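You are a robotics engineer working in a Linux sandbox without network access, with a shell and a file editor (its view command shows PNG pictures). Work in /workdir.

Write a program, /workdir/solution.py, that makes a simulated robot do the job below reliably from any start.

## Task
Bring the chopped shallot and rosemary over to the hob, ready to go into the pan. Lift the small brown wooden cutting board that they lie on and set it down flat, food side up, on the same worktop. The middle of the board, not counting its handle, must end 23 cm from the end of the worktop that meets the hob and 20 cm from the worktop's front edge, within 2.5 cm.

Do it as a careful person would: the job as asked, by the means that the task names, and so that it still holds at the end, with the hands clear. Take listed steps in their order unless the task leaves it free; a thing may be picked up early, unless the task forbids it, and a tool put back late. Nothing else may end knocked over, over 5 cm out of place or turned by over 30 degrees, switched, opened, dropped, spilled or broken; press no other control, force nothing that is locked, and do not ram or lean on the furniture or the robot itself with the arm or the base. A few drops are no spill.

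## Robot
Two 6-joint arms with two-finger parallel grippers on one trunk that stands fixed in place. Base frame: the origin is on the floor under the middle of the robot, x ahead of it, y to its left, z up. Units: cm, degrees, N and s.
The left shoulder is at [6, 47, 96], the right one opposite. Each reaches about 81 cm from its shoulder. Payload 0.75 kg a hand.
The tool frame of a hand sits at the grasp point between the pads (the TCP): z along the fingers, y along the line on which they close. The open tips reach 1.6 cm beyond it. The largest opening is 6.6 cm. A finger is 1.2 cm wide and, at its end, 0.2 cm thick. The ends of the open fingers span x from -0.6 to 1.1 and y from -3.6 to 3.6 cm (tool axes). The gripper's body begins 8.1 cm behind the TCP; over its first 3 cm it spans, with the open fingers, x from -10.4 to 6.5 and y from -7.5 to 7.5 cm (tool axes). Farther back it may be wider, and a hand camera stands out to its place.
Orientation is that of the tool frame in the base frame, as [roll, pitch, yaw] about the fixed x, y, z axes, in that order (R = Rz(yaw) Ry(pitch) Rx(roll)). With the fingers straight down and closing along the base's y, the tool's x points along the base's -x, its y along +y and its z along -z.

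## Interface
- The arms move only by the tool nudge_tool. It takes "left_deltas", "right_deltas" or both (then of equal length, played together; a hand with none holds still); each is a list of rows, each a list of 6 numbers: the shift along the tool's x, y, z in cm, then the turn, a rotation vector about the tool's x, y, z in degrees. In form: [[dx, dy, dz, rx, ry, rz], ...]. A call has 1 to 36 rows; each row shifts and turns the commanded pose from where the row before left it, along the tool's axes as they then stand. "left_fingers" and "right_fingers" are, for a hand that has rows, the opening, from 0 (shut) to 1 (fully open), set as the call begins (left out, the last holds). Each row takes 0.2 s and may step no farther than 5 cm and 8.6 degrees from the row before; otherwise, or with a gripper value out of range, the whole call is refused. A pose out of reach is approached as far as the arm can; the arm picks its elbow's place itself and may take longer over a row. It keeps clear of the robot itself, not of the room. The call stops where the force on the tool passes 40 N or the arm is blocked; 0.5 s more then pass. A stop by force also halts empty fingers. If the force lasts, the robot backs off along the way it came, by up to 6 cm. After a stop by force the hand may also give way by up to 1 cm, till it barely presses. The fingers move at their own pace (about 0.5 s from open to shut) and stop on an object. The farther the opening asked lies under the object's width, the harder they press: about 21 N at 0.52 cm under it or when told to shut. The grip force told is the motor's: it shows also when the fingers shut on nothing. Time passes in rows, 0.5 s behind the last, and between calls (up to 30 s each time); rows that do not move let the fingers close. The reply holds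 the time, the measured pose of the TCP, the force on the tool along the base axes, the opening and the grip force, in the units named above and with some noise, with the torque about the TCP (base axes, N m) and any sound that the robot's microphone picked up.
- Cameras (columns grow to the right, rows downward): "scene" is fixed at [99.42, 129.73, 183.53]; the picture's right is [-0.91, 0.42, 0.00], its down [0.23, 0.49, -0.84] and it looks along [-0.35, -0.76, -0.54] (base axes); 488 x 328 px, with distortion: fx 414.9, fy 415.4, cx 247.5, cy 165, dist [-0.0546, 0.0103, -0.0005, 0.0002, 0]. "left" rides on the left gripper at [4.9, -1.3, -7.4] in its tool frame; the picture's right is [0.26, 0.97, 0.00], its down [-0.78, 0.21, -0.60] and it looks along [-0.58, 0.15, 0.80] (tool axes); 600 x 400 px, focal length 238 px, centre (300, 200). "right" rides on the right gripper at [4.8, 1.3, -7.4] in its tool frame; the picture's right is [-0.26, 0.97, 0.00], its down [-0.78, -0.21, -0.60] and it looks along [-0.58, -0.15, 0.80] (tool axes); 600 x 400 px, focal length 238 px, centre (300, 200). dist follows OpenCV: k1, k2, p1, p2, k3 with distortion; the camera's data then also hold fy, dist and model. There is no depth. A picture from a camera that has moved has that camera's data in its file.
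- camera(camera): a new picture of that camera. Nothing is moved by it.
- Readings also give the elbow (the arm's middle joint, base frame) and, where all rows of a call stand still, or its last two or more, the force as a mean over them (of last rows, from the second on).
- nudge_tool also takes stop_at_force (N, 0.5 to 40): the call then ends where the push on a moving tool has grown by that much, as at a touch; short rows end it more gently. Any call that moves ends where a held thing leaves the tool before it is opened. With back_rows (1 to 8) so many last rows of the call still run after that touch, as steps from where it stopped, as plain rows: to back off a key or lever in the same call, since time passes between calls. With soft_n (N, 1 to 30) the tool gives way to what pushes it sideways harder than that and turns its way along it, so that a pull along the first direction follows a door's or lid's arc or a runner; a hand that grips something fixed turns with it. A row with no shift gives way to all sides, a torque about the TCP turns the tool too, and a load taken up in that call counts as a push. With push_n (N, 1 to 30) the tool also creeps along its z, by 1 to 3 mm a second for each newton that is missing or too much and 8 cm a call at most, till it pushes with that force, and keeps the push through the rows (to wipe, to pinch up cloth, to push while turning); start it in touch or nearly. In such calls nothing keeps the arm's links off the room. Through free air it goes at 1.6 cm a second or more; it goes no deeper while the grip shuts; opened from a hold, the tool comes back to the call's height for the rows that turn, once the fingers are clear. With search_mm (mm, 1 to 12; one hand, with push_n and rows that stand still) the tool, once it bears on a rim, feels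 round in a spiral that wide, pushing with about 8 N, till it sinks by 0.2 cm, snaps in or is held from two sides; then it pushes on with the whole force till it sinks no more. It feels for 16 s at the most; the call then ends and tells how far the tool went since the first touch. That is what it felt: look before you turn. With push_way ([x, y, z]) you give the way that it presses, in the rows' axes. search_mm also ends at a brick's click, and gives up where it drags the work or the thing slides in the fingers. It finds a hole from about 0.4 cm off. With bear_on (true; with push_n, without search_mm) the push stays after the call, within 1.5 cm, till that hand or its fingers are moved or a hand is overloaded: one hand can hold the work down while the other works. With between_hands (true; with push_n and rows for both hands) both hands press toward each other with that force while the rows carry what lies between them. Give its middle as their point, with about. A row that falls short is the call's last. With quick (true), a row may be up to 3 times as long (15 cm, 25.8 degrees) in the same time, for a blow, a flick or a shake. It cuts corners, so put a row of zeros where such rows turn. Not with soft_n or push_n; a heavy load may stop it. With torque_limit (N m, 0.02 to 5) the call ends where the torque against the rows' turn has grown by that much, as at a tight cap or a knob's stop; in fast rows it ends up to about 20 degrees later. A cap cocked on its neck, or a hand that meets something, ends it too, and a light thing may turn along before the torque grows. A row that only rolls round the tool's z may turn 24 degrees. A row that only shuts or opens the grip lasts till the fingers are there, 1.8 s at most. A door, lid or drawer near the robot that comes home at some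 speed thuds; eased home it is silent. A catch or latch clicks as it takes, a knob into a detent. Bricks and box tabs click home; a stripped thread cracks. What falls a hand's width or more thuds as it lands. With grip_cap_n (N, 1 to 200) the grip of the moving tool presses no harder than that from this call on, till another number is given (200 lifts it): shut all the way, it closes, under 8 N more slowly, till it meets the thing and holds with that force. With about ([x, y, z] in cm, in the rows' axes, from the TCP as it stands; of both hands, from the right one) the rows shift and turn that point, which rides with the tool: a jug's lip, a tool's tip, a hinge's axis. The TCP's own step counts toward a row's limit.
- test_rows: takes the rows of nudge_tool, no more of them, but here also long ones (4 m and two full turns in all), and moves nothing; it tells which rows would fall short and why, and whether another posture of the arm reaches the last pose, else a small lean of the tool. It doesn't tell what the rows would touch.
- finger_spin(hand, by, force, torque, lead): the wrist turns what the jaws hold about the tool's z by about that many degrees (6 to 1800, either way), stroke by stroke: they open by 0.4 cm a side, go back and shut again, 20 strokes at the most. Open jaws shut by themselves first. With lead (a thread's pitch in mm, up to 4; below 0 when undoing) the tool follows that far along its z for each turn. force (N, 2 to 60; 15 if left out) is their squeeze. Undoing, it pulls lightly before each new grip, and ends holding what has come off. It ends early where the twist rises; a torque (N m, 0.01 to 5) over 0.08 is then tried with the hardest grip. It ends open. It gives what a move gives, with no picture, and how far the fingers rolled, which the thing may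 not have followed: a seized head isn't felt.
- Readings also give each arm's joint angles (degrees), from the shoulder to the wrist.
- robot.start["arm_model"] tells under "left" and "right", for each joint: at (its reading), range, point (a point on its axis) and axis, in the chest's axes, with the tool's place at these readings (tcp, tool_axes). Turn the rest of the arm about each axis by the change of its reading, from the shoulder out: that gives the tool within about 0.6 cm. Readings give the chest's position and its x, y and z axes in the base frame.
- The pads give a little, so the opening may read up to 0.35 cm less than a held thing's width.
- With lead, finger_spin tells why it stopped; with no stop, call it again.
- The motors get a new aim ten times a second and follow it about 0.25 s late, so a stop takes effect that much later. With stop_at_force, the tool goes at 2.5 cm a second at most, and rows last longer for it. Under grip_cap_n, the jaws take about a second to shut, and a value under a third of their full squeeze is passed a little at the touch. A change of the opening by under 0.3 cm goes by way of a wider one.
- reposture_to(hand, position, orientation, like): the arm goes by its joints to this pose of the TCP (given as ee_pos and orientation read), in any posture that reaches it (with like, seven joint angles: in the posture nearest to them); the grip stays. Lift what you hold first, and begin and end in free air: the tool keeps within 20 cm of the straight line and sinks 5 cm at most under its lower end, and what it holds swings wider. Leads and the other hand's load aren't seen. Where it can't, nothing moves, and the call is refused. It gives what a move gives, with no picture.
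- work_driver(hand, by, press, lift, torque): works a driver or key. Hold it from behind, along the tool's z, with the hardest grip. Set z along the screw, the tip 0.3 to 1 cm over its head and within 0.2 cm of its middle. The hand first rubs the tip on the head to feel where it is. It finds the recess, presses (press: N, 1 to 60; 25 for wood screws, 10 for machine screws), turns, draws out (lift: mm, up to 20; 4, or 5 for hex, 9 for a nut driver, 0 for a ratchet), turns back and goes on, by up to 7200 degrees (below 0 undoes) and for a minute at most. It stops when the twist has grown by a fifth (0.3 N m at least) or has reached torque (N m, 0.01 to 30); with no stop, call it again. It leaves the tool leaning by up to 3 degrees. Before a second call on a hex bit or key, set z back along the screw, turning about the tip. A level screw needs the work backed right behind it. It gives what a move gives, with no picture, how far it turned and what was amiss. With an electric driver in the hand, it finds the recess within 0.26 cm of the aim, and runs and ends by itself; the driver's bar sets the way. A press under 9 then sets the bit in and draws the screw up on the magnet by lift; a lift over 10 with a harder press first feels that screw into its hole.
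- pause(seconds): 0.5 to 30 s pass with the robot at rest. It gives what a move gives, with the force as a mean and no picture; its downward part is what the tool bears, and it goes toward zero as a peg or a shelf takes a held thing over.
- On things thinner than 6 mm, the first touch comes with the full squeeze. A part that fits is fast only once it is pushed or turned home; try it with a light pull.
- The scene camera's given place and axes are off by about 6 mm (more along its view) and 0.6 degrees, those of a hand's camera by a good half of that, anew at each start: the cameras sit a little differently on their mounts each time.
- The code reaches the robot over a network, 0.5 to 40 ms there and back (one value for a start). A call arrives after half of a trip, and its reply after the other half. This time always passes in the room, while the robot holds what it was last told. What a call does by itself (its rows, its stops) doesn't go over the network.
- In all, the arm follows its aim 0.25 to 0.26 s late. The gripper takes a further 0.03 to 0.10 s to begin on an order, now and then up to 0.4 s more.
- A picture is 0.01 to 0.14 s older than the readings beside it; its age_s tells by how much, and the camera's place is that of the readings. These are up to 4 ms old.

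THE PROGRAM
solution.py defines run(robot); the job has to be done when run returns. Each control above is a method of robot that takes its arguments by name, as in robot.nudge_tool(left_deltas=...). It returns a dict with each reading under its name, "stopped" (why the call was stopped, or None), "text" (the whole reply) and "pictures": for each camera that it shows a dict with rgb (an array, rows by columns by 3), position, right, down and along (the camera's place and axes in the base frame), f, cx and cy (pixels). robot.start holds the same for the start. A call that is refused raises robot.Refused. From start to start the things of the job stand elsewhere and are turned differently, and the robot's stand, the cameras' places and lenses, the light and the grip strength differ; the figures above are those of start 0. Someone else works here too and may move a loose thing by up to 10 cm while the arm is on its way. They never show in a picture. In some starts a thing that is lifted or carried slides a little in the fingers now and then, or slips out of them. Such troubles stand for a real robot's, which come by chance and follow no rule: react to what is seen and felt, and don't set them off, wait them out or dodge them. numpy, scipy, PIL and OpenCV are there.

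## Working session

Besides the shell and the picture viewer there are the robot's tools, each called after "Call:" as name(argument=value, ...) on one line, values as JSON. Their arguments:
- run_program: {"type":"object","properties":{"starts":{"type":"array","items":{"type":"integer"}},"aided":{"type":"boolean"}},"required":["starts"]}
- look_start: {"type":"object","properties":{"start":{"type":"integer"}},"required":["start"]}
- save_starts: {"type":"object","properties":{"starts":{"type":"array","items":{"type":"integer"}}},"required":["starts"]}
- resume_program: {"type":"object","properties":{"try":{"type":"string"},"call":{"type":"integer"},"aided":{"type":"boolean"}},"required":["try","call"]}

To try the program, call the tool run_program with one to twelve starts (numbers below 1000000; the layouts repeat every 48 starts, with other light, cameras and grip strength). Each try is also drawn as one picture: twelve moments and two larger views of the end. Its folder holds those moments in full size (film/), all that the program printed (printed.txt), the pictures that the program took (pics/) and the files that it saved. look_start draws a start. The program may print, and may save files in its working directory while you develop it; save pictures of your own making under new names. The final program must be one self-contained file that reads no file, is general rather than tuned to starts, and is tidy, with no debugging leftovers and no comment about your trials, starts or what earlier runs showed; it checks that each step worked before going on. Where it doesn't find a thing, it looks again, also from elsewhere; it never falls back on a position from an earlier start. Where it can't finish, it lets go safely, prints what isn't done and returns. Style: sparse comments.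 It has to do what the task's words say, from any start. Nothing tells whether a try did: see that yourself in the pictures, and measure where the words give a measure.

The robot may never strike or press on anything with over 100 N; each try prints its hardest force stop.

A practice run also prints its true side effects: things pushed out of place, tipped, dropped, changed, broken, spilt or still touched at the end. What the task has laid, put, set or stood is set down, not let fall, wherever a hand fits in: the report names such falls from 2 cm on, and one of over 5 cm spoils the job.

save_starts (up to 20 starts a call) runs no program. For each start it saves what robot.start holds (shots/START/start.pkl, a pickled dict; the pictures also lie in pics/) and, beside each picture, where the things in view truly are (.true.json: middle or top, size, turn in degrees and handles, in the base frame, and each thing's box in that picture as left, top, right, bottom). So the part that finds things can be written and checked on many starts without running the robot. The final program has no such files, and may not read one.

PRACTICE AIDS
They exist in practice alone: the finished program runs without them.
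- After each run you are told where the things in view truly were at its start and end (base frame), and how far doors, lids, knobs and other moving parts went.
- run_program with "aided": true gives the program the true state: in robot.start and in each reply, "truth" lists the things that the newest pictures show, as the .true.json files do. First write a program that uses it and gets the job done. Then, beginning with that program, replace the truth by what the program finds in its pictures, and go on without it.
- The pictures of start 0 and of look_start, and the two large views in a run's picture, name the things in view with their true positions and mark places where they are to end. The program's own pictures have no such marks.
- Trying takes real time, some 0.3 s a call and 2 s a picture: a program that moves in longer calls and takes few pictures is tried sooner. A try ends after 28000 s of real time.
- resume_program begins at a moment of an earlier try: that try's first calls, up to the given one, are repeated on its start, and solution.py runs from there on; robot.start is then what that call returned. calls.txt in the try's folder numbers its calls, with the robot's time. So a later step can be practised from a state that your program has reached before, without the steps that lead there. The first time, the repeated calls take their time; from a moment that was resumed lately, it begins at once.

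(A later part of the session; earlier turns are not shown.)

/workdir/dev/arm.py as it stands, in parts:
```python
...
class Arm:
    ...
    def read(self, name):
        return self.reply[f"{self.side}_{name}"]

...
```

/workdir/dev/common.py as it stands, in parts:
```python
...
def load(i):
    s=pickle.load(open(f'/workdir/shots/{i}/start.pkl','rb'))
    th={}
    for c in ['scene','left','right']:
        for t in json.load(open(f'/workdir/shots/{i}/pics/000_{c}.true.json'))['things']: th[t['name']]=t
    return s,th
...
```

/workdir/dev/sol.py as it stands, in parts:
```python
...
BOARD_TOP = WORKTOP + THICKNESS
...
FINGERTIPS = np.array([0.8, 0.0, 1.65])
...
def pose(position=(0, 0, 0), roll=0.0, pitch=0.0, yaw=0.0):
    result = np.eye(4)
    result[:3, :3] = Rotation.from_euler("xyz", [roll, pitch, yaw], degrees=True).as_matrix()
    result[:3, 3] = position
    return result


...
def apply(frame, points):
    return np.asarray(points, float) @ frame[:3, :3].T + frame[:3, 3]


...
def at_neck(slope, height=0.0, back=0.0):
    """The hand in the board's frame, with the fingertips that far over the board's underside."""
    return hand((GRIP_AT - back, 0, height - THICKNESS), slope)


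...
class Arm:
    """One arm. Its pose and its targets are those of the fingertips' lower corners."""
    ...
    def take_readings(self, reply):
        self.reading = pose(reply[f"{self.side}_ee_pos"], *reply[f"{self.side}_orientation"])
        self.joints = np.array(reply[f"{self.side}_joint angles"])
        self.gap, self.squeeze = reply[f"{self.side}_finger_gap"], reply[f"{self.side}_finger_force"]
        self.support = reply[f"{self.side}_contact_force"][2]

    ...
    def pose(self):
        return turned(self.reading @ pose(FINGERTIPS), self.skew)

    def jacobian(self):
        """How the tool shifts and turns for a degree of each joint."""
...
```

```bash
cd /workdir && ls runs | tail -8; for X in runs/025_*start5; do grep -v " camera " $X/log.txt | grep -v "mount_shift\|> lag\|> fit \|> plan" | tr -s ' ' | sed 's/go_over.//; s/ J \[.*//' | cut -c1-170 | head -90; done
```

```text
024_start485
024_start53
024_start533
024_start581
025_start149
025_start15
025_start485
025_start5
 > find_board [47.5 17.4 93.1][ 0. 0. -0.4]
 > find_edge [43.8 17.5 91.4][0. 0. 0.5]
3 r overlook/travel [ 31.4 -22.6 117.4][18. 63.1 40.5] F [ 8 9 12] g 6.59 0.1 T[43.2, 17.9, 92.2] y0.0 f0.0 t0.0
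5 r find_worktop/travel [ 40.8 -29.2 101.7][18.5 62.2 41.2] F [2 1 7] g 6.59 0.1 T[43.2, 17.9, 92.2] y0.0 f0.0 t0.0
 > find_worktop [ 45. -39.8 91.4][0. 0. 0.5]
 > find_board [47.5 17.5 93.1][ 0. 0. -0.4]
8 r park/travel [ 30.2 -47.1 113.3][ 3.5 71.1 3.5] F [ 1 1 -8] g 6.59 0.0 T[43.2, 17.9, 92.2] y0.0 f0.0 t0.0
9 l close_in/travel [ 26.7 17.7 105.8][ 2. 55. 1.] F [-2 11 -6] g 6.6 0.1 T[43.2, 17.9, 92.2] y0.0 f0.0 t0.0
 > fit_from_hand [49.8 16.1 95.6][ 2.4 -4.6 -3.8]0.92
11 l close_in/travel [ 28.6 17. 100.5][ 4.2 40.3 -0.5] F [ 0 -1 6] g 6.6 0.1 T[43.2, 17.9, 92.2] y0.0 f0.0 t0.0
13 l close_in/travel [29.8 16.6 96.3][ 3.8 31.8 -2.2] F [ 1 -2 5] g 6.6 0.0 T[43.2, 17.9, 92.2] y0.0 f0.0 t0.0
 > close_in [48.1 14.5 93.9][ 0. 0. -5.3]
15 l grasp/steer [30.9 16.1 93.9][ 3.6 32. -3.2] F [-2 0 5] g 6.6 0.1 T[43.2, 17.9, 92.2] y0.0 f0.0 t0.0
16 l grasp/steer [32. 16.1 93.1][ 3.1 33. -3.7] F [-2 4 3] g 6.6 0.1 T[43.2, 17.9, 92.2] y0.0 f0.0 t0.0
17 l grasp/steer [32.6 16.1 92.4][ 3.7 32.6 -3.4] F [-5 10 3] g 6.6 0.0 T[43.2, 17.9, 92.2] y0.0 f0.0 t0.0
18 l grasp/steer [32.9 16. 92.2][ 3.5 32.7 -3.1] F [-5 12 2] g 6.6 0.0 T[43.2, 17.9, 92.2] y0.0 f0.0 t0.0
19 l grasp/touch_down [32.9 15.9 91.9][ 2.7 32.9 -3.1] F [-5 3 6] g 6.6 0.0 T[43.2, 17.9, 92.2] y0.0 f-0.2 t0.1
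20 l grasp/fingers [33. 15.8 91.9][ 2.6 32.8 -3.4] F [-3 4 5] g 4.37 19.8 T[43.6, 17.7, 92.2] y1.0 f0.0 t0.0
21 l let_go/fingers [33. 15.8 91.8][ 2.7 32.8 -3.4] F [-2 3 5] g 6.59 0.0 T[43.6, 17.7, 92.2] y1.0 f0.0 t0.0
22 l let_go/steer [31.6 15.8 91.9][ 4. 33.1 -2.5] F [ 4 -12 -7] g 6.59 0.0 T[43.6, 17.7, 92.2] y1.0 f0.0 t0.0
23 l let_go/steer [29.9 16.2 95.1][ 4.8 33.2 -2.1] F [ 2 1 -10] g 6.59 0.1 T[43.6, 17.7, 92.2] y1.0 f0.0 t0.0
24 l park/travel [29.9 16.4 98.8][ 7.6 33.1 -0.7] F [ 1 -1 -10] g 6.59 0.0 T[43.6, 17.7, 92.2] y1.0 f0.0 t0.0
25 l park/travel [ 29.7 46.7 113.6][ 7.6 65.7 6.9] F [ -6 -1 -10] g 6.59 0.1 T[43.6, 17.7, 92.2] y1.0 f0.0 t0.0
 > find_board [48. 17.6 93.1][0. 0. 0.3]
27 l close_in/travel [ 27.3 17.8 106. ][ 5.6 51.1 5. ] F [-3 11 -5] g 6.59 0.0 T[43.6, 17.7, 92.2] y1.0 f0.0 t0.0
 > fit_from_hand [49.5 15.4 94.3][-0.2 -1. -2.9]0.92
29 l close_in/travel [ 29. 16.7 100.9][ 4. 40.3 0.1] F [1 0 6] g 6.59 0.1 T[43.6, 17.7, 92.2] y1.0 f0.0 t0.0
31 l close_in/travel [30.1 16.3 96.3][ 3.7 31.7 -1.1] F [ 1 -1 6] g 6.59 0.2 T[43.6, 17.7, 92.2] y1.0 f0.0 t0.0
 > close_in [48.5 14.4 93.9][ 0. 0. -4.4]
33 l grasp/steer [31.5 15.6 94.1][ 3.3 32.3 -2.7] F [-2 1 5] g 6.59 0.0 T[43.6, 17.7, 92.2] y1.0 f0.0 t0.0
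34 l grasp/steer [32.4 15.7 93.1][ 3.3 33. -2.6] F [-2 3 4] g 6.59 0.1 T[43.6, 17.7, 92.2] y1.0 f0.0 t0.0
35 l grasp/steer [33.3 15.5 91.5][ 2.9 32.5 -2.5] F [-1 -2 6] g 6.59 0.0 T[43.6, 17.7, 92.2] y1.0 f0.0 t0.0
36 l grasp/steer [33.3 15.6 91. ][ 2.8 32.3 -2.5] F [ 0 -2 6] g 6.59 0.2 T[43.6, 17.7, 92.2] y1.0 f0.0 t0.0
37 l grasp/touch_down [33.2 15.6 90.6][ 2.7 32.5 -2.6] F [-1 -2 6] g 6.59 0.0 T[43.6, 17.7, 92.2] y1.0 f0.0 t0.0
38 l grasp/fingers [33.2 15.6 90.5][ 2.9 32.5 -2.4] F [-1 1 6] g 4.37 19.6 T[43.6, 17.7, 92.2] y1.0 f-0.1 t0.1
40 l carry/steer [34.6 15.7 92.6][ 3.3 25.7 -2.7] F [ 0 -2 -6] g 4.37 20.6 T[45.1, 17.9, 93.5] y1.0 f0.0 t2.4
41 l carry/hover/steer [36.4 15.8 94.7][ 3.4 19.5 -3.2] F [-1 1 -8] g 4.37 20.5 T[46.7, 18.0, 96.5] y1.0 f3.6 t4.8
 > error [-1.06 -1.98 5.03]
43 l carry/hover/steer [36.3 15.6 94.5][ 4.8 20.4 -5.9] F [ 3 -16 -14] g 4.37 20.2 T[46.8, 17.3, 96.1] y-2.0 f3.3 t4.4
 > error [-0.67 -0.79 1.29]
45 l carry/hover/steer [39.4 9.9 94.1][ 5.4 22.4 -14. ] F [-8 12 -2] g 4.37 20.2 T[50.0, 10.0, 95.6] y-11.0 f2.8 t3.9
 > error [ 0.15 -0.86 0.09]
47 l carry/hover/steer [39.7 9.5 94.2][ 5.5 22.9 -14.4] F [ -4 5 -11] g 4.37 20.1 T[50.3, 9.5, 95.6] y-11.0 f2.6 t4.1
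 > error [-0.1 -0.31 0.2 ]
49 l carry/hover/steer [39.9 9.7 94. ][ 5.3 23.6 -14.2] F [ 6 -16 -13] g 4.37 19.3 T[50.5, 9.8, 95.3] y-11.0 f2.1 t4.0
 > error [ 0.14 -0.36 0.27]
51 l carry/hover/steer [39.8 9.9 93.7][ 5.3 23.8 -14.3] F [ 8 -14 -15] g 4.37 19.8 T[50.4, 9.9, 95.0] y-11.0 f1.7 t3.8
 > error [ 0.03 0.76 -0.25]
53 l carry/hover/steer [39.4 9.9 93.7][ 5.1 23.6 -14. ] F [ 7 -13 -12] g 4.37 20.3 T[50.0, 10.0, 95.0] y-11.0 f1.9 t3.7
 > error [ 0.03 -0.29 0.1 ]
55 l put_down/steer [39.4 10. 93.2][ 5.1 25.3 -14.3] F [ -3 3 -14] g 4.37 19.5 T[50.0, 10.0, 94.2] y-11.0 f0.4 t3.5
56 l put_down/steer [39.4 9.7 92.8][ 5. 30.6 -13.5] F [ -2 0 -12] g 4.37 19.8 T[50.1, 9.6, 93.7] y-11.0 f0.0 t2.9
57 l put_down/steer [39.4 9.9 91.9][ 5.2 36.7 -13.1] F [ -3 1 -11] g 4.37 20.0 T[50.1, 9.7, 93.1] y-11.0 f0.0 t1.7
58 l put_down/steer [39.4 9.9 92. ][ 5.2 36.8 -13.1] F [-3 3 -9] g 4.37 20.0 T[50.1, 9.7, 93.1] y-11.0 f0.0 t1.8
59 l put_down/touch_down [39.5 9.8 92.1][ 4.5 36.4 -13.4] F [-2 -1 -6] g 4.37 20.2 T[50.2, 9.6, 93.2] y-11.0 f0.0 t2.0
60 l put_down/touch_down [39.7 9.7 92.3][ 3.9 35.8 -13.7] F [ 2 -8 -2] g 4.37 20.2 T[50.3, 9.5, 93.3] y-10.0 f0.0 t2.2
61 l put_down/touch_down [39.7 9.6 92.3][ 3.6 35.3 -14.1] F [ 0 -4 1] g 4.37 20.0 T[50.4, 9.5, 93.4] y-10.0 f0.0 t2.2
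62 l put_down/touch_down [39.7 9.6 92.3][ 3.2 35.1 -14.3] F [-2 -2 4] g 4.37 19.8 T[50.4, 9.5, 93.3] y-10.0 f0.0 t2.2
63 l put_down/touch_down [39.8 9.5 91.8][ 2.9 35. -14.3] F [-1 -3 4] g 4.37 19.6 T[50.5, 9.5, 93.0] y-10.0 f0.0 t1.6
64 l put_down/touch_down [39.8 9.5 91.4][ 2.9 35. -14.5] F [-1 -2 4] g 4.37 20.0 T[50.5, 9.5, 92.7] y-10.0 f0.0 t1.0
65 l put_down/touch_down [39.8 9.5 91. ][ 2.9 35. -14.4] F [-1 -3 3] g 4.37 20.2 T[50.5, 9.5, 92.5] y-10.0 f0.0 t0.6
66 l put_down/touch_down [39.8 9.5 90.6][ 2.7 34.9 -14.5] F [-2 0 5] g 4.37 19.9 T[50.5, 9.5, 92.2] y-10.0 f0.0 t0.0
67 l let_go/fingers [39.9 9.5 90.7][ 2.3 34.4 -14.7] F [-1 -3 4] g 6.59 0.1 T[50.6, 9.4, 92.2] y-10.0 f0.0 t0.0
68 l let_go/steer [38.6 9.7 90.2][ 3.3 35.8 -13.9] F [ 7 -12 -6] g 6.59 0.0 T[50.6, 9.4, 92.2] y-10.0 f0.0 t0.0
69 l let_go/steer [37.1 10.1 93.9][ 3.3 35.7 -13.9] F [ 8 -12 -6] g 6.59 0.0 T[50.6, 9.4, 92.2] y-10.0 f0.0 t0.0
70 l park/travel [37. 10.3 98.2][ 6.5 36.8 -12.2] F [ 0 0 -8] g 6.59 0.0 T[50.6, 9.4, 92.2] y-10.0 f0.0 t0.0
71 l park/travel [ 30. 46.8 114. ][12.4 69. 6.3] F [ -8 -1 -10] g 6.59 0.0 T[50.6, 9.4, 92.2] y-10.0 f0.0 t0.0
 > find_board [54.8 7.7 93.1][ 0. 0. -9.9]
73 l close_in/travel [ 34.3 11.7 105.9][ 9.3 55.7 -7.3] F [-5 12 -6] g 6.59 0.0 T[50.6, 9.4, 92.2] y-10.0 f0.0 t0.0
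 > fit_from_hand [57.2 8.3 95.4][-0. -4.4 -8.2]0.92
75 l close_in/travel [ 36.4 11.4 100.2][ 6. 41. -9.] F [ 1 -1 5] g 6.59 0.1 T[50.6, 9.4, 92.2] y-10.0 f0.0 t0.0
77 l close_in/travel [37.2 10.7 96.1][ 5.3 32.1 -11.5] F [ 0 -2 5] g 6.59 0.1 T[50.6, 9.4, 92.2] y-10.0 f0.0 t0.0
 > close_in [55.2 6.8 93.8][ 0. 0. -10.1]
79 l grasp/steer [38.1 9.9 93.5][ 5.5 33.4 -12.4] F [-7 10 2] g 6.59 0.0 T[50.6, 9.4, 92.2] y-10.0 f0.0 t0.0
80 l grasp/steer [39.5 9.7 93. ][ 4.4 32.9 -12.8] F [-7 11 2] g 6.59 0.0 T[50.6, 9.4, 92.2] y-10.0 f0.0 t0.0
81 l grasp/steer [40. 9.5 91.4][ 4.3 33.1 -12.8] F [-5 8 4] g 6.59 0.0 T[50.6, 9.4, 92.2] y-10.0 f0.0 t0.0
82 l grasp/steer [40. 9.3 90.8][ 4.1 33.1 -13. ] F [-8 9 5] g 6.59 0.1 T[50.6, 9.4, 92.2] y-10.0 f0.0 t0.0
83 l grasp/touch_down [40.1 9.2 90.4][ 4.1 33.1 -13.2] F [-7 7 4] g 6.59 0.1 T[50.6, 9.4, 92.2] y-10.0 f0.0 t0.0
84 l grasp/fingers [40.1 9.3 90.4][ 4.1 33.2 -13. ] F [-7 12 3] g 4.37 20.1 T[50.7, 9.3, 92.2] y-10.0 f0.0 t0.0
86 l carry/steer [40.2 9.5 91.9][ 4.7 26.5 -13.3] F [ 8 -15 -12] g 4.4 20.0 T[50.9, 9.6, 93.2] y-11.0 f0.0 t1.8
87 l carry/hover/steer [40.1 9.5 93.8][ 5.3 20.3 -13. ] F [ 8 -17 -15] g 4.36 20.2 T[50.7, 9.8, 95.7] y-10.0 f2.8 t4.1
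 > error [-1.07 -1.84 -0.81]
89 l carry/hover/steer [40.1 9.6 93.8][ 5.9 20.6 -12.6] F [ -1 0 -17] g 4.36 20.0 T[50.7, 9.9, 95.6] y-10.0 f2.7 t4.0
 > error [-0.31 -0.73 -0.06]
91 l carry/hover/steer [40. 9.5 93.6][ 6.3 22.3 -12.2] F [ -2 0 -17] g 4.36 19.9 T[50.6, 9.8, 95.1] y-10.0 f2.2 t3.5
 > error [ 0.06 -0.04 0.06]
93 l carry/hover/steer [40.3 9.5 93.7][ 5.7 22.3 -12.6] F [ 3 -10 -14] g 4.36 20.4 T[50.9, 9.7, 95.1] y-10.0 f2.3 t3.5
 > error [-0.01 0.41 -0.07]
95 l carry/hover/steer [40.2 9.6 93.8][ 6.3 22.2 -12.1] F [ 5 -7 -15] g 4.36 20.0 T[50.8, 9.9, 95.2] y-10.0 f2.4 t3.6
 > error [ 0.07 -0.02 -0.06]
```

```bash
cd /workdir && for X in runs/025_*start5; do grep -v " camera " $X/log.txt | grep -v "mount_shift\|> fit \|> plan" | tr -s ' ' | sed 's/go_over.//; s/ J \[.*//' | cut -c1-170 | sed -n '/^38 l/,/^59 l/p'; done
```

```text
38 l grasp/fingers [33.2 15.6 90.5][ 2.9 32.5 -2.4] F [-1 1 6] g 4.37 19.6 T[43.6, 17.7, 92.2] y1.0 f-0.1 t0.1
40 l carry/steer [34.6 15.7 92.6][ 3.3 25.7 -2.7] F [ 0 -2 -6] g 4.37 20.6 T[45.1, 17.9, 93.5] y1.0 f0.0 t2.4
 > lag l carry [-0.18 -2.11 -0.22 -0.56 0.11 -0.25] dq [-0.3 0. 0.4 -7. 3.8 3.6] q [ 73. 10. 126. -85. 58. 127.]
41 l carry/hover/steer [36.4 15.8 94.7][ 3.4 19.5 -3.2] F [-1 1 -8] g 4.37 20.5 T[46.7, 18.0, 96.5] y1.0 f3.6 t4.8
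 > lag l hover [ 0.23 -2.07 -0.45 -0.88 0.85 0.41] dq [-1.4 -0.1 0. -6.7 2.8 2.6] q [ 71. 10. 126. -92. 61. 130.]
 > error [-1.06 -1.98 5.03]
43 l carry/hover/steer [36.3 15.6 94.5][ 4.8 20.4 -5.9] F [ 3 -16 -14] g 4.37 20.2 T[46.8, 17.3, 96.1] y-2.0 f3.3 t4.4
 > lag l hover [ 0.01 -3.53 0.2 -0.9 -0.09 -0. ] dq [-0.7 -1.1 1.6 -2. -2.9 -1.2] q [ 70. 9. 128. -94. 58. 128.]
 > error [-0.67 -0.79 1.29]
45 l carry/hover/steer [39.4 9.9 94.1][ 5.4 22.4 -14. ] F [-8 12 -2] g 4.37 20.2 T[50.0, 10.0, 95.6] y-11.0 f2.8 t3.9
 > lag l hover [-0.27 -1.23 -1.08 -0.78 -0.43 -0.3 ] dq [ -4.3 5.6 -9.7 -4.7 -10.5 -5.5] q [ 66. 15. 118. -98. 48. 123.]
 > error [ 0.15 -0.86 0.09]
47 l carry/hover/steer [39.7 9.5 94.2][ 5.5 22.9 -14.4] F [ -4 5 -11] g 4.37 20.1 T[50.3, 9.5, 95.6] y-11.0 f2.6 t4.1
 > lag l hover [-0.32 -2.99 -0.73 -0.47 -0.39 0.01] dq [-0.4 0.2 -1.1 0.9 -1. -1.7] q [ 66. 15. 117. -98. 46. 121.]
 > error [-0.1 -0.31 0.2 ]
49 l carry/hover/steer [39.9 9.7 94. ][ 5.3 23.6 -14.2] F [ 6 -16 -13] g 4.37 19.3 T[50.5, 9.8, 95.3] y-11.0 f2.1 t4.0
 > lag l hover [ 0. -3.85 0.08 -0.57 -0.03 0.37] dq [-0.5 0. 0. 0.7 -0.6 -0.4] q [ 65. 15. 117. -97. 46. 121.]
 > error [ 0.14 -0.36 0.27]
51 l carry/hover/steer [39.8 9.9 93.7][ 5.3 23.8 -14.3] F [ 8 -14 -15] g 4.37 19.8 T[50.4, 9.9, 95.0] y-11.0 f1.7 t3.8
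 > lag l hover [ 0.28 -4.01 0.06 -0.22 0.07 0.1 ] dq [ 0. 0. 0.4 -0.2 -0.1 0.3] q [ 65. 15. 117. -97. 46. 121.]
 > error [ 0.03 0.76 -0.25]
53 l carry/hover/steer [39.4 9.9 93.7][ 5.1 23.6 -14. ] F [ 7 -13 -12] g 4.37 20.3 T[50.0, 10.0, 95.0] y-11.0 f1.9 t3.7
 > lag l hover [ 0.03 -3.67 -0.22 -0.8 0.01 -0.07] dq [ 0.7 -0.1 0.4 -0.1 0.8 0.9] q [ 66. 15. 118. -97. 47. 122.]
 > error [ 0.03 -0.29 0.1 ]
55 l put_down/steer [39.4 10. 93.2][ 5.1 25.3 -14.3] F [ -3 3 -14] g 4.37 19.5 T[50.0, 10.0, 94.2] y-11.0 f0.4 t3.5
 > lag l put_down [ 0.07 -3.08 -0.94 0.02 -0.01 -0.13] dq [-0.6 0. -0.2 1.6 -1.6 -1.6] q [ 65. 15. 118. -96. 45. 120.]
56 l put_down/steer [39.4 9.7 92.8][ 5. 30.6 -13.5] F [ -2 0 -12] g 4.37 19.8 T[50.1, 9.6, 93.7] y-11.0 f0.0 t2.9
 > lag l put_down [-0.26 -2.83 -0.53 0.18 -0.61 0.03] dq [-0.7 -0.1 -3.3 10.1 -2.8 -9.5] q [ 65. 15. 114. -85. 42. 111.]
57 l put_down/steer [39.4 9.9 91.9][ 5.2 36.7 -13.1] F [ -3 1 -11] g 4.37 20.0 T[50.1, 9.7, 93.1] y-11.0 f0.0 t1.7
 > lag l put_down [-0.24 -2.71 -0.67 0.66 -0.6 -0.21] dq [ -1.7 0. -2.2 10.7 -2.7 -10.4] q [ 63. 15. 112. -75. 40. 101.]
58 l put_down/steer [39.4 9.9 92. ][ 5.2 36.8 -13.1] F [-3 3 -9] g 4.37 20.0 T[50.1, 9.7, 93.1] y-11.0 f0.0 t1.8
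 > lag l put_down [-0.15 -2.71 -0.64 0.2 -0.59 0.58] dq [ 0. 0. -0.1 0.4 0. -0.4] q [ 63. 15. 112. -74. 40. 100.]
59 l put_down/touch_down [39.5 9.8 92.1][ 4.5 36.4 -13.4] F [-2 -1 -6] g 4.37 20.2 T[50.2, 9.6, 93.2] y-11.0 f0.0 t2.0
```

```bash
cd /workdir && for X in runs/025_*start15; do grep -v " camera " $X/log.txt | grep -v "mount_shift\|> fit \|> plan" | tr -s ' ' | sed 's/go_over.//; s/ J \[.*//' | cut -c1-170 | grep -B7 -A2 "TEXT" | head -70; done; diff dev/main_v1.py dev/main.py | head -80
```

```text
54 r carry/hover/steer [36.7 6.4 93.4][ 2.5 17.8 1.3] F [ 6 21 -11] g 4.38 30.5 T[46.2, 8.7, 95.7] y4.0 f3.1 t3.9
 > lag r hover [ 0.36 -3.44 0.71 -2.11 0.54 0.76] dq [ 2.6 0.1 2.4 -1.1 2.6 1.5] q [ 79. 47. 64. -77. 72. 110.]
 > error [1.57 0.07 2.28]
56 r carry/hover/steer [36.7 6.5 94.7][ 2.9 17.3 -0.2] F [ -4 -26 -4] g 4.38 30.8 T[46.1, 8.4, 97.2] y2.0 f4.2 t5.7
 > lag r hover [ 0.25 -0.63 -0.6 -1.37 0.51 0.01] dq [ 0.3 0.4 -3. 0.7 2.3 -1.7] q [ 79. 48. 62. -77. 75. 109.]
 > error [ 0.1 -0.78 0.06]
58 r carry/hover/steer [36.1 4.4 90.8][-0.4 19.6 -2.9] F [ -4 -19 -3] g 4.38 30.3 T[45.7, 6.1, 92.8] y1.0 f0.0 t1.2
 TEXT stopped in row 8 (right hand): the force on the tool passed its limit at 40 N (the readings are from after the stop); the commanded pose is now the measured one st 
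59 r put_down/steer [36. 4.6 91.7][ 2.2 22.1 -2.3] F [ 0 10 -11] g 4.38 30.4 T[45.7, 6.2, 93.2] y0.0 f0.0 t2.0
 > lag r put_down [-0.32 -2.48 0.4 0.92 -0.69 -0.71] dq [-0.3 -1.5 -0.6 2.7 -1.1 -0.4] q [ 79. 46. 67. -72. 74. 111.]
--
92 r carry/hover/steer [36.7 5.2 93.3][ 5.2 19. 0.7] F [ 2 0 -1] g 4.36 31.1 T[46.3, 7.2, 95.4] y3.0 f2.7 t3.7
 > lag r hover [ 0.13 0.34 0.57 -0.87 0.59 0.71] dq [ 2.2 1.3 2.3 -9.5 3.2 7.6] q [ 78. 45. 68. -76. 72. 114.]
 > error [0. 0. 0.]
94 r carry/hover/steer [36.7 4.9 92.8][ 3.4 17.9 -0.3] F [ 2 3 -2] g 4.36 30.9 T[46.2, 6.9, 95.2] y2.0 f2.3 t3.6
 > lag r hover [ 0.15 0. 0.74 -0.77 0.31 0.4 ] dq [ 0.2 0.7 0.4 -1.2 1.2 0. ] q [ 79. 46. 69. -78. 73. 114.]
 > error [0. 0. 0.]
96 r carry/hover/steer [36.2 3.3 90.2][ 1.8 19. -1.9] F [ -4 -12 -2] g 4.36 31.0 T[45.8, 5.3, 92.3] y1.0 f0.0 t0.2
 TEXT stopped in row 10 (right hand): the force on the tool passed its limit at 40 N (the readings are from after the stop); the commanded pose is now the measured one 0]
97 r put_down/steer [36.1 3.5 91.4][ 2.3 21.9 -1.4] F [ -1 2 -12] g 4.36 30.8 T[45.9, 5.4, 93.0] y1.0 f0.0 t1.5
 > lag r put_down [-0.25 -2.53 0.17 0.71 -0.44 0.48] dq [-0.4 -1.9 -0.9 3.2 -1.2 -3.4] q [ 78. 44. 72. -74. 72. 114.]
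--
130 r carry/hover/steer [36.7 3.9 93. ][ 4.2 18.5 0.1] F [ 2 1 -1] g 4.37 30.8 T[46.3, 6.0, 95.3] y3.0 f2.5 t3.6
 > lag r hover [ 0.09 0.33 -0.15 -0.58 0.95 0.9 ] dq [ 2.5 1.5 2.6 -10.3 4.3 8.2] q [ 78. 43. 73. -78. 72. 116.]
 > error [0. 0. 0.]
132 r carry/hover/steer [36.6 3.6 92.6][ 2.6 18.2 -1. ] F [ -2 -19 -2] g 4.37 30.6 T[46.2, 5.7, 94.9] y2.0 f2.2 t3.1
 > lag r hover [ 0.05 0.05 -0.26 -0.92 0.52 0.84] dq [ 0.2 0.6 0. -0.1 1.1 -0.7] q [ 79. 44. 73. -78. 73. 116.]
 > error [0. 0. 0.]
134 r carry/hover/steer [36.2 2. 90.2][ 1.4 18.9 -2.3] F [ -2 -10 -1] g 4.37 30.7 T[45.8, 4.1, 92.4] y1.0 f0.0 t0.2
 TEXT stopped in row 9 (right hand): the force on the tool passed its limit at 40 N (the readings are from after the stop); the commanded pose is now the measured one .0]
135 r put_down/steer [36.1 2.3 91.3][ 1.8 22.2 -2.1] F [ -1 8 -11] g 4.37 31.3 T[45.8, 4.2, 93.0] y1.0 f0.0 t1.5
 > lag r put_down [-0.31 -2.78 1.01 -0.01 -0.84 1.04] dq [-0.3 -1.7 -1.5 3.9 -1.1 -3.8] q [ 78. 42. 76. -74. 72. 115.]
--
169 r carry/hover/steer [36.7 3. 92.5][ 4. 18.9 0.1] F [ 0 0 -1] g 4.38 30.4 T[46.3, 5.2, 94.6] y3.0 f2.0 t2.7
 > lag r hover [ 0.21 0.2 0.37 -1.43 0.61 2.04] dq [ 2.5 1.9 2.2 -9.8 4.3 7.6] q [ 78. 42. 76. -78. 71. 118.]
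 > error [0. 0. 0.]
171 r carry/hover/steer [36.7 2.8 92.6][ 2.7 18.1 -0.3] F [ 5 18 -11] g 4.38 30.4 T[46.2, 5.0, 94.9] y3.0 f2.2 t3.0
 > lag r hover [ 0.23 -2.21 0.58 -1.53 0.67 2.07] dq [ 0.1 0.1 0.2 -0.6 0.7 -0.7] q [ 78. 42. 76. -79. 72. 117.]
 > error [0. 0. 0.]
173 r carry/hover/steer [36.1 0.7 90.4][ 1.3 19.1 -2. ] F [ -6 -18 1] g 4.38 30.7 T[45.8, 2.8, 92.4] y2.0 f0.0 t0.4
 TEXT stopped in row 5 (right hand): the force on the tool passed its limit at 40 N (the readings are from after the stop); the commanded pose is now the measured one .0]
174 r put_down/steer [36.1 1. 91. ][ 2.1 21.9 -1.6] F [ -1 3 -12] g 4.38 31.0 T[45.8, 3.0, 92.8] y2.0 f0.0 t1.0
 > lag r put_down [-0.26 -3.04 0.65 0.52 -0.54 0.15] dq [-0.3 -1.3 -1. 3. -1.4 -2.7] q [ 78. 40. 81. -76. 70. 118.]
--
225 r grasp/steer [36.3 2.6 90.3][ 3.9 40.3 2.5] F [ -8 -19 5] g 6.56 0.4 T[46.4, 3.9, 92.2] y3.0 f0.0 t0.0
 > lag r grasp [-0.7 0.19 1.02 0.74 -0.74 0.5 ] dq [-0.1 0.3 -0.3 -0.3 -0.3 0.2] q [ 74. 38. 74. -55. 62. 100.]
226 r grasp/touch_down [36.4 2.7 90.3][ 3.9 40. 2.6] F [ -8 -12 8] g 6.56 0.9 T[46.5, 4.0, 92.2] y3.0 f0.0 t0.0
 > lag r grasp [-0.69 0.31 1.53 0.81 -1.06 1.02] dq [ 0. 0.2 -0.2 -0.4 -0.1 0.1] q [ 74. 38. 74. -55. 62. 100.]
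227 r grasp/touch_down [36.5 2.8 90.3][ 4. 39.7 2.9] F [-7 -6 12] g 6.56 0.8 T[46.6, 4.0, 92.2] y2.0 f0.0 t0.0
 > lag r grasp [-0.68 0.55 1.82 0.94 -1.13 1.45] dq [ 0. 0.1 0. -0.4 -0.3 0.2] q [ 74. 38. 74. -56. 62. 100.]
228 r grasp/fingers [36.6 2.9 90.3][ 4.2 39.1 2.9] F [0 2 0] g 5.58 0.1 T[47.0, 4.3, 92.2] y2.0 f0.0 t0.0
 TEXT stopped in row 1 (right hand): the force on the tool passed its limit at 40 N (the readings are from after the stop); the commanded pose is now the measured one .0]
229 r grasp/fingers [36.6 2.8 90.3][ 4.2 39.1 3. ] F [1 4 2] g 4.39 31.0 T[47.0, 4.3, 92.2] y2.0 f0.0 t0.0
231 r carry/steer [36.8 2.4 92.4][ 3.6 27.7 1.1] F [ 5 12 -4] g 4.37 30.6 T[46.7, 4.4, 93.7] y3.0 f0.0 t2.9
 > lag r carry [ 0.58 -1. 0.2 -1.56 0.3 0.97] dq [ 2.7 0. 2.9 -12.9 4.6 10. ] q [ 76. 38. 77. -69. 66. 110.]
232 r carry/hover/steer [36.1 2.6 93.2][ 4. 18.8 1.3] F [ 2 1 -1] g 4.37 30.3 T[45.6, 4.9, 95.3] y4.0 f2.8 t3.3
 > lag r hover [ 0.23 0.44 -0.13 -2.33 0.8 0.54] dq [ 2.4 1.4 2.2 -9.5 4.1 8.1] q [ 79. 40. 79. -79. 70. 119.]
 > error [0. 0. 0.]
234 r carry/hover/steer [35.7 0.3 91.2][ 1.9 18.7 -0.4] F [ -4 -19 2] g 4.37 31.2 T[45.3, 2.7, 92.7] y3.0 f0.0 t0.9
 TEXT stopped in row 6 (right hand): the force on the tool passed its limit at 40 N (the readings are from after the stop); the commanded pose is now the measured one .0]
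235 r put_down/steer [35.6 0.5 90.9][ 2.3 22.4 -0. ] F [ -2 0 -11] g 4.37 30.5 T[45.3, 2.8, 92.4] y3.0 f0.0 t0.3
 > lag r put_down [-0.27 -2.83 0.12 0.24 -0.26 -0.06] dq [-0.4 -0.7 -0.7 3.6 -2.1 -2.5] q [ 78. 38. 84. -76. 69. 120.]
--
274 r put_down/steer [ 33.1 -25.8 90.6][ 1.6 40. -16.5] F [-3 3 -7] g 4.38 30.3 T[44.0, -26.5, 92.2] y-12.0 f0.0 t0.0
 > lag r put_down [-0.05 -1.04 -0.1 1. 0.49 -2.07] dq [ -3.9 -3.8 -1.8 7.5 -6.3 -10.7] q [ 66. 1. 133. -63. 59. 125.]
275 r put_down/steer [ 33.1 -25.8 90.5][ 1.6 40.2 -16.5] F [-5 3 6] g 4.37 30.7 T[44.0, -26.5, 92.2] y-12.0 f0.0 t0.0
 > lag r put_down [-0.22 0.18 0.66 0.5 0.22 -1.4 ] dq [-0.2 0. -0.1 0.3 -0.1 -0.3] q [ 66. 1. 132. -62. 58. 124.]
276 r put_down/touch_down [ 33.2 -25.8 90.5][ 1.7 39.8 -16.3] F [-8 1 14] g 4.37 30.8 T[44.0, -26.4, 92.2] y-12.0 f0.0 t0.0
 > lag r put_down [-0.22 0.7 0.8 0.66 -0.16 -0.96] dq [ 0. 0.1 0.2 -0.8 -0.1 0.6] q [ 66. 1. 133. -63. 58. 125.]
277 r let_go/fingers [ 33.4 -25.8 90.5][ 1.3 39.3 -15.9] F [ 3 2 -1] g 5.34 0.5 T[44.1, -26.4, 92.2] y-12.0 f0.0 t0.0
13c13,14
<         self.shoulder = np.add(robot.start["chest position"], robot.start["arm_model"][side]["point"][1])
---
>         self.model, self.chest = robot.start["arm_model"][side], pose(robot.start["chest position"])
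>         self.shoulder = apply(self.chest, self.model["point"][1])
17c18,19
<         self.gap = reply[f"{self.side}_finger_gap"]
---
>         self.joints = np.array(reply[f"{self.side}_joint angles"])
>         self.gap, self.squeeze = reply[f"{self.side}_finger_gap"], reply[f"{self.side}_finger_force"]
23a26,34
>     def jacobian(self):
>         """How the tool shifts and turns for a degree of each joint."""
>         chain, columns = self.chest, []
>         for change, point, axis in zip(self.joints - self.model["at"], self.model["point"], self.model["axis"]):
>             point, axis = apply(chain, point), chain[:3, :3] @ axis
>             columns.append([*np.radians(np.cross(axis, self.reading[:3, 3] - point)), *axis])
>             chain = turned(chain, rotation_by(change * axis), about=point)
>         return np.transpose(columns)
> 
63,66c74,89
<         """A short move that allows for how far the soft joints now lag behind their command."""
<         lag = self.command[:3, :3] @ self.reading[:3, :3].T
<         aim = pose(self.command[:3, 3] - self.reading[:3, 3]) @ turned(self.as_read(target), lag)
<         self.drive([aim], step, turn=1.5)
---
>         """A short move that allows for how far the soft joints lag behind their command."""
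>         aim, lag = self.as_read(target), twist(self.reading, self.command)
>         if self.holds_handle():
>             lag = self.loaded_lag(lag, twist(self.reading, aim))
>         self.drive([pose(lag[:3]) @ turned(end, rotation_by(lag[3:])) for end in (self.reading, aim)], step, turn=1.5)
> 
>     def loaded_lag(self, lag, move):
>         """Under load, shoulder and elbow trail farther when a move raises them than when it lowers them."""
>         jacobian = self.jacobian()
>         lags, turns = np.array([lag, move]) @ np.linalg.pinv(jacobian).T
>         lever = norm((self.reading[:3, 3] - self.shoulder)[:2])
>         for joint, rising, sinking in ((1, -0.04 * lever, 0.0), (3, -0.85, 0.25)):
>             usual = sinking if turns[joint] > 0 else rising
>             likely = np.clip(lags[joint], usual - 0.35, usual + 0.35)
>             lags[joint] += ramp(abs(turns[joint]), 0, 0.5) * (likely - lags[joint])
>         return jacobian @ lags
70c93
<         for _ in range(6):
---
>         for _ in range(8):
76c99,102
<         self.nudge(np.zeros((5, 6)), **{f"{self.side}_fingers": opening})
---
>         """A stop by force halts the fingers but also eases the hand, so they are told again."""
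>         for _ in range(3):
>             with suppress(Trouble):
>                 return self.nudge(np.zeros((5, 6)), **{f"{self.side}_fingers": opening})
79c105
<         return abs(self.gap - 2 * HALF_HANDLE) < 0.5
---
>         return abs(self.gap - 2 * HALF_HANDLE) < 0.5 and self.squeeze > 5
118c144,145
<         self.worktop = None
---
>         self.edge = self.worktop = None
>         self.hold, self.has_lifted, self.is_set_down = PINCH, False, False
162c189
<     def find_worktop(self, board):
---
>     def find_worktop(self):
164d190
<         edge = self.find_edge(board)
166c192
<             guess = edge @ pose((0, -along, 0))
---
>             guess = self.edge @ pose((0, -along, 0))
175c201
<                 return turned(pose((2 * near - far)[:3, 3]), edge[:3, :3])
---
>                 return turned(pose((2 * near - far)[:3, 3]), self.edge[:3, :3])
197,198c223,224
<                     spans = [norm(arm.wrist(blend(board, target, way) @ at_neck(CARRY_SLOPE, CARRY_HEIGHT)))
<                              for way in np.linspace(0, 1, 6)]
---
```

```bash
cd /workdir && sed -n 50,60p runs/025_*start15/calls.txt | cut -c1-150; cat > dev/e15.py <<'EOF'

import numpy as np
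np.set_printoptions(precision=1,suppress=True,linewidth=250)
def run(robot):
    class P: pass
    st=dict(robot.start)
    if 'right' not in st.get('pictures',{}): st['pictures']=dict(right=robot.camera(camera='right')['pictures']['right'])
    import pickle
    if 'arm_model' not in st: st['arm_model']=MODEL
    class R:
        start=st
        def __getattr__(s,n): return getattr(robot,n)
    arm=Arm(R(),'right');i=[0,1,3,4,5,6]
    def go(d,n,tag):
        q=arm.joints
        row=[*(arm.reading[:3,:3].T@np.array(d,float)/n),0,0,0]
        r=robot.nudge_tool(right_deltas=[row]*n);arm.take_readings(r)
        J=arm.jacobian();F=np.array(r['right_contact_force']);T=np.array(r['right_torque'])
        tau=np.degrees(J[:3].T@F)/100+J[3:].T@T
        print(tag,arm.pose[:3,3],'F',F,'%.0f'%norm(F),'tau',tau[i],'dq',(arm.joints-q)[i],(r['stopped'] or '')[:20])
        return r['stopped']
    for k in range(12):
        if go((0,-0.5,0.25 if k<8 else 0),2,'s'): return
    go((0,-2,0),10,'slow') or go((0,-2,0),4,'mid') or go((0,-4,0),4,'fast')
EOF
cd dev; python - <<'EOF'
import pickle,glob
from common import load
s=load(15)[0]
open('/workdir/solution.py','w').write(open('sol.py').read()+'\nMODEL='+repr(s['arm_model'])+'\n'+open('e15.py').read())
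print(repr(s['arm_model'])[:600])
EOF
ls -d ../runs/025_*
```

```text
50 68.1 s camera
51 71.7 s nudge_tool
52 73.9 s nudge_tool
53 74.0 s camera
54 75.7 s nudge_tool
55 75.8 s camera
56 77.7 s nudge_tool
57 77.8 s camera
58 80.0 s nudge_tool
59 81.9 s nudge_tool
60 84.2 s nudge_tool
{'left': {'at': [-29.02, 2.37, 0.0, 85.64, -0.08, 94.11, -29.04], 'range': [[-175.0, 175.0], [-104.0, 70.0], [0.0, 0.0], [2.0, 178.0], [-175.0, 175.0], [-105.0, 126.0], [-175.0, 175.0]], 'point': [[6.0, 47.0, -4.81], [6.0, 47.0, 0.0], [6.0, 47.0, 0.0], [12.29, 50.49, 29.73], [29.77, 60.18, 30.42], [38.5, 65.03, 30.77], [38.16, 64.86, 20.3]], 'axis': [[0.0, 0.0, -1.0], [-0.4851, 0.8744, 0.0], [0.0, 0.0, 0.0], [-0.4851, 0.8744, 0.0], [-0.8739, -0.4848, -0.0347], [-0.4852, 0.8744, 0.0014], [0.033, 0.0167, 0.9993]], 'slides': [False, False, False, False, False, False, False], 'tcp': [37.85, 64.7, 
../runs/025_start149
../runs/025_start15
../runs/025_start485
../runs/025_start5
```

Call:
resume_program(try="025_start15", call=56)

```text
start 15: the program ran to its end; ended at 81 s after 4 calls; force stops 1, the hardest at 40 N; side effects: prep board is still touched; picture: runs/026_start15/film.png
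truly, at the start (base frame, cm): small cutting board middle [49.3, 6.5, 92.2], turned 0.0 degrees; stove-side worktop top [51.0, -33.0, 91.4], turned -90.0 degrees; trivet middle [66.0, 72.0, 92.3], turned -90.0 degrees; nylon spatula middle [64.2, 38.2, 91.9], turned -76.0 degrees; cutlery drawer middle [52.3, -29.2, 77.5], slid to 0.0 (shut 0.0, open 42.0)
truly, at the end (base frame, cm): small cutting board middle [45.7, 6.6, 93.1], turned 1.0 degrees; stove-side worktop top [51.0, -33.0, 91.4], turned -90.0 degrees; nylon spatula middle [64.2, 38.2, 91.9], turned -76.0 degrees
truly, parts that move: cutlery drawer slides from 0 (shut) to 420 (open) mm: 0 at the start, 0 to 0 on the way, 0 at the end; baking top drawer slides from 0 (shut) to 420 (open) mm: 0 at the start, 0 to 0 on the way, 0 at the end
s [36.6  6.2 93.9] F [ 2.8 12.9 -6.3] 15 tau [ 2.2  3.8  0.   1.1 -3.  -0.1] dq [0.  0.1 1.2 0.  0.1 0.3] 
s [36.4  5.6 92.8] F [  5.   23.8 -11.4] 27 tau [ 3.8  6.4 -0.5  1.3 -5.   0. ] dq [ 0.   0.   2.   0.  -0.1  0.7] 
s [36.1  4.8 91. ] F [-1.  -2.  -1.6] 3 tau [-0.3  1.3  1.2  1.1  0.3 -0.1] dq [ 0.   0.1  2.3  1.4 -0.3  0.9] stopped in row 2 (ri
```

```bash
cd /workdir/dev && cat > t16.py <<'EOF'
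import glob,re,numpy as np
for d in sorted(glob.glob('../runs/01[4-9]*')+glob.glob('../runs/025*')):
    try: L=open(d+'/log.txt').read().split('\n')
    except: continue
    out=[]
    for n,l in enumerate(L):
        if 'grasp/fingers' in l:
            J=re.search(r'J \[(.*?)\]',l)[1].split();out.append(f'{l.split()[1].upper()}{J[3]}')
        if 'TEXT' in l and 'force' in l:
            J=re.search(r'J \[(.*?)\]',L[n-1])[1].split();out.append(f'!{L[n-1].split()[2].split("/")[0][:4]}{J[3]}')
    print(d[8:],*out[:14],end=' ; ')
EOF
python t16.py; echo; cat > t17.py <<'EOF'
import numpy as np
from common import load
from sol import *
rows=[]
for i in range(48):
    s,t=load(i);b=t['small cutting board'];w=t['stove-side worktop']['top']
    B=pose((*b['centre'][:2],BOARD_TOP),yaw=b['yaw'])@pose((5.5,0,0));G=pose((w[0]-1,w[1]+1,BOARD_TOP))
    sp=[]
    for side in('left','right'):
        sh=np.add(s['chest position'],s['arm_model'][side]['point'][1])
        for T in(B,G): sp.append(norm(apply(T@at_neck(13.5,2.9),(0,0,-20)-FINGERTIPS)-sh))
    rows.append((round(sp[2]),i,b['yaw'],np.round(B[:2,3]).astype(int).tolist(),np.round(G[:2,3]).astype(int).tolist(),'L%d>%d R%d>%d'%tuple(sp)))
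for r in sorted(rows): print(*r[1:])
EOF
python t17.py
```

```text
016_start0 ; 016_start16 ; 
1 0.0 [46, -8] [45, -47] L55>94 R39>5
9 0.0 [43, -6] [45, -37] L53>84 R40>11
21 0.0 [58, -4] [60, -22] L53>71 R45>30
24 0.0 [43, 0] [45, -37] L47>84 R46>11
3 0.0 [48, 5] [50, -12] L43>59 R52>36
25 0.0 [62, 2] [65, -22] L49>72 R52>34
31 0.0 [62, 3] [65, -17] L48>68 R54>37
15 0.0 [55, 6] [50, -32] L42>79 R55>17
4 0.0 [58, 6] [60, -17] L43>66 R55>35
19 0.0 [48, 8] [50, -12] L39>59 R55>36
35 0.0 [48, 8] [50, -22] L39>69 R55>26
38 0.0 [51, 9] [50, -12] L39>59 R57>36
39 0.0 [38, 10] [50, -12] L37>59 R57>36
32 0.0 [48, 11] [50, -12] L37>59 R58>36
27 0.0 [66, 7] [60, -22] L47>71 R59>30
2 0.0 [48, 12] [50, -22] L35>69 R59>26
40 0.0 [58, 10] [60, -17] L40>66 R59>35
17 0.0 [48, 14] [50, -2] L33>49 R61>45
20 0.0 [55, 12] [55, -17] L36>65 R60>32
28 0.0 [58, 14] [60, -22] L36>71 R63>30
34 0.0 [61, 13] [50, -12] L39>59 R62>36
46 0.0 [61, 13] [55, -17] L38>65 R63>32
23 0.0 [35, 16] [50, -22] L31>69 R64>26
41 0.0 [60, 15] [55, -17] L37>65 R64>32
5 0.0 [49, 18] [65, -17] L30>68 R65>37
8 0.0 [44, 18] [60, -17] L29>66 R65>35
14 0.0 [57, 16] [50, -12] L34>59 R64>36
26 0.0 [47, 17] [60, -12] L30>61 R64>39
13 0.0 [65, 15] [60, -12] L40>61 R65>39
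16 0.0 [63, 16] [65, -17] L38>68 R66>37
30 0.0 [62, 15] [55, -17] L37>65 R65>32
36 0.0 [62, 16] [60, -12] L36>61 R66>39
11 0.0 [61, 17] [60, -22] L35>71 R67>30
37 0.0 [64, 16] [55, -17] L38>65 R66>32
0 0.0 [53, 20] [65, -22] L29>72 R67>34
18 0.0 [58, 20] [60, -17] L31>66 R68>35
22 0.0 [53, 20] [65, -17] L29>68 R67>37
10 0.0 [63, 19] [65, -17] L34>68 R69>37
7 0.0 [64, 19] [60, -22] L35>71 R69>30
12 0.0 [58, 21] [60, -17] L30>66 R69>35
29 0.0 [60, 20] [55, -7] L32>55 R69>42
47 0.0 [70, 17] [65, -17] L40>68 R69>37
6 0.0 [68, 20] [65, -17] L36>68 R72>37
33 0.0 [70, 19] [60, -22] L39>71 R71>30
43 0.0 [64, 22] [60, -17] L33>66 R72>35
44 0.0 [58, 25] [60, -12] L27>61 R73>39
45 0.0 [68, 27] [60, -12] L32>61 R78>39
42 0.0 [51, 33] [50, 8] L17>39 R80>55Traceback (most recent call last):
  File "/workdir/dev/t16.py", line 8, in <module>
    J=re.search(r'J \[(.*?)\]',l)[1].split();out.append(f'{l.split()[1].upper()}{J[3]}')
      ~~~~~~~~~~~~~~~~~~~~~~~~~~~^^^
TypeError: 'NoneType' object is not subscriptable
```

View /workdir/runs/025_start15/film.png

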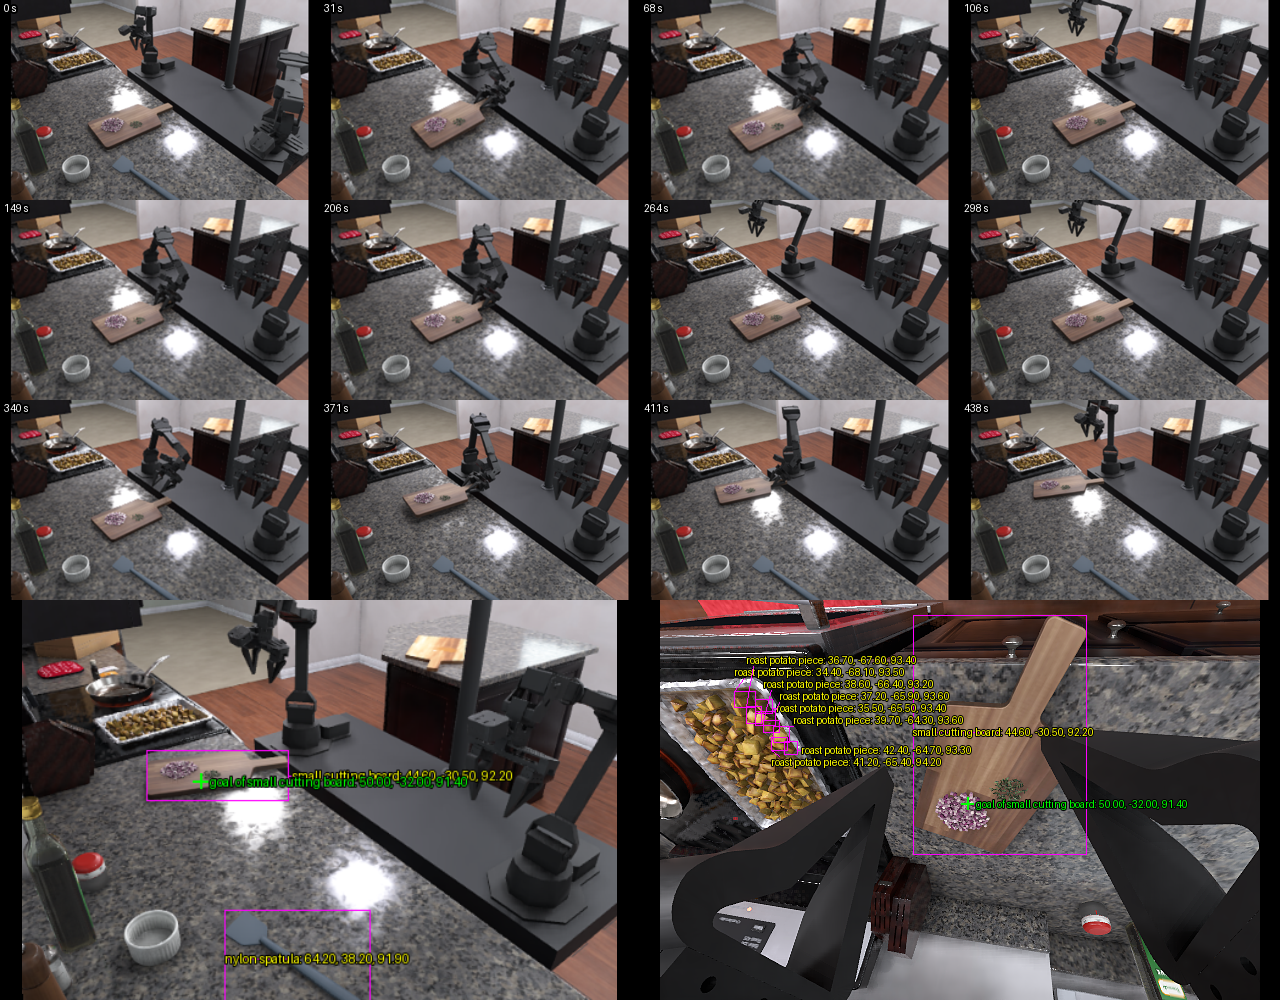

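```bash
cd /workdir/dev && cat > t16.py <<'EOF'
import glob,re,sys,numpy as np
for d in sorted(sum([glob.glob(f'../runs/{a}*') for a in sys.argv[1:]],[])):
    try: L=open(d+'/log.txt').read().split('\n')
    except: continue
    out=[];m6=0
    for n,l in enumerate(L):
        m=re.search(r'J \[(.*?)\]',l)
        if m:
            J=m[1].split()
            if 'grasp/fingers' in l: out.append(f'{l.split()[1].upper()}{J[3]}/{J[5]}')
        if 'TEXT' in l and 'force' in l and 'J [' in L[n-1]:
            out.append(f'!{L[n-1].split()[2].split("/")[0][:4]}{J[3]}')
    if out: print(d[8:].replace('_start',':'),*out[:14],end=' ; ')
EOF
python t16.py 00 01
```

```text
018:1 R108/60 ; 018:15 R57/65 !carr72 R68/65 R134/55 !gras134 R132/54 R132/54 ; 018:17 L120/55 !gras120 L119/55 L109/56 ; 018:23 L128/70 R94/81 ; 018:34 L105/45 L111/52 R91/76 ; 018:42 L151/36 ; 018:45 L118/26 ; 018:6 L109/32 R47/82 !carr70 R67/70 R68/71 ; 019:22 L127/48 L79/29 ; 019:26 L127/55 ; 019:39 L113/69 ; 019:5 L126/54 L127/52 L128/51 L129/50 L129/49 L129/49 L129/49 L129/49 L129/49 ; 019:8 L130/59 ; 019:9 R105/66 R116/63 R116/63 R137/68 ; 
```

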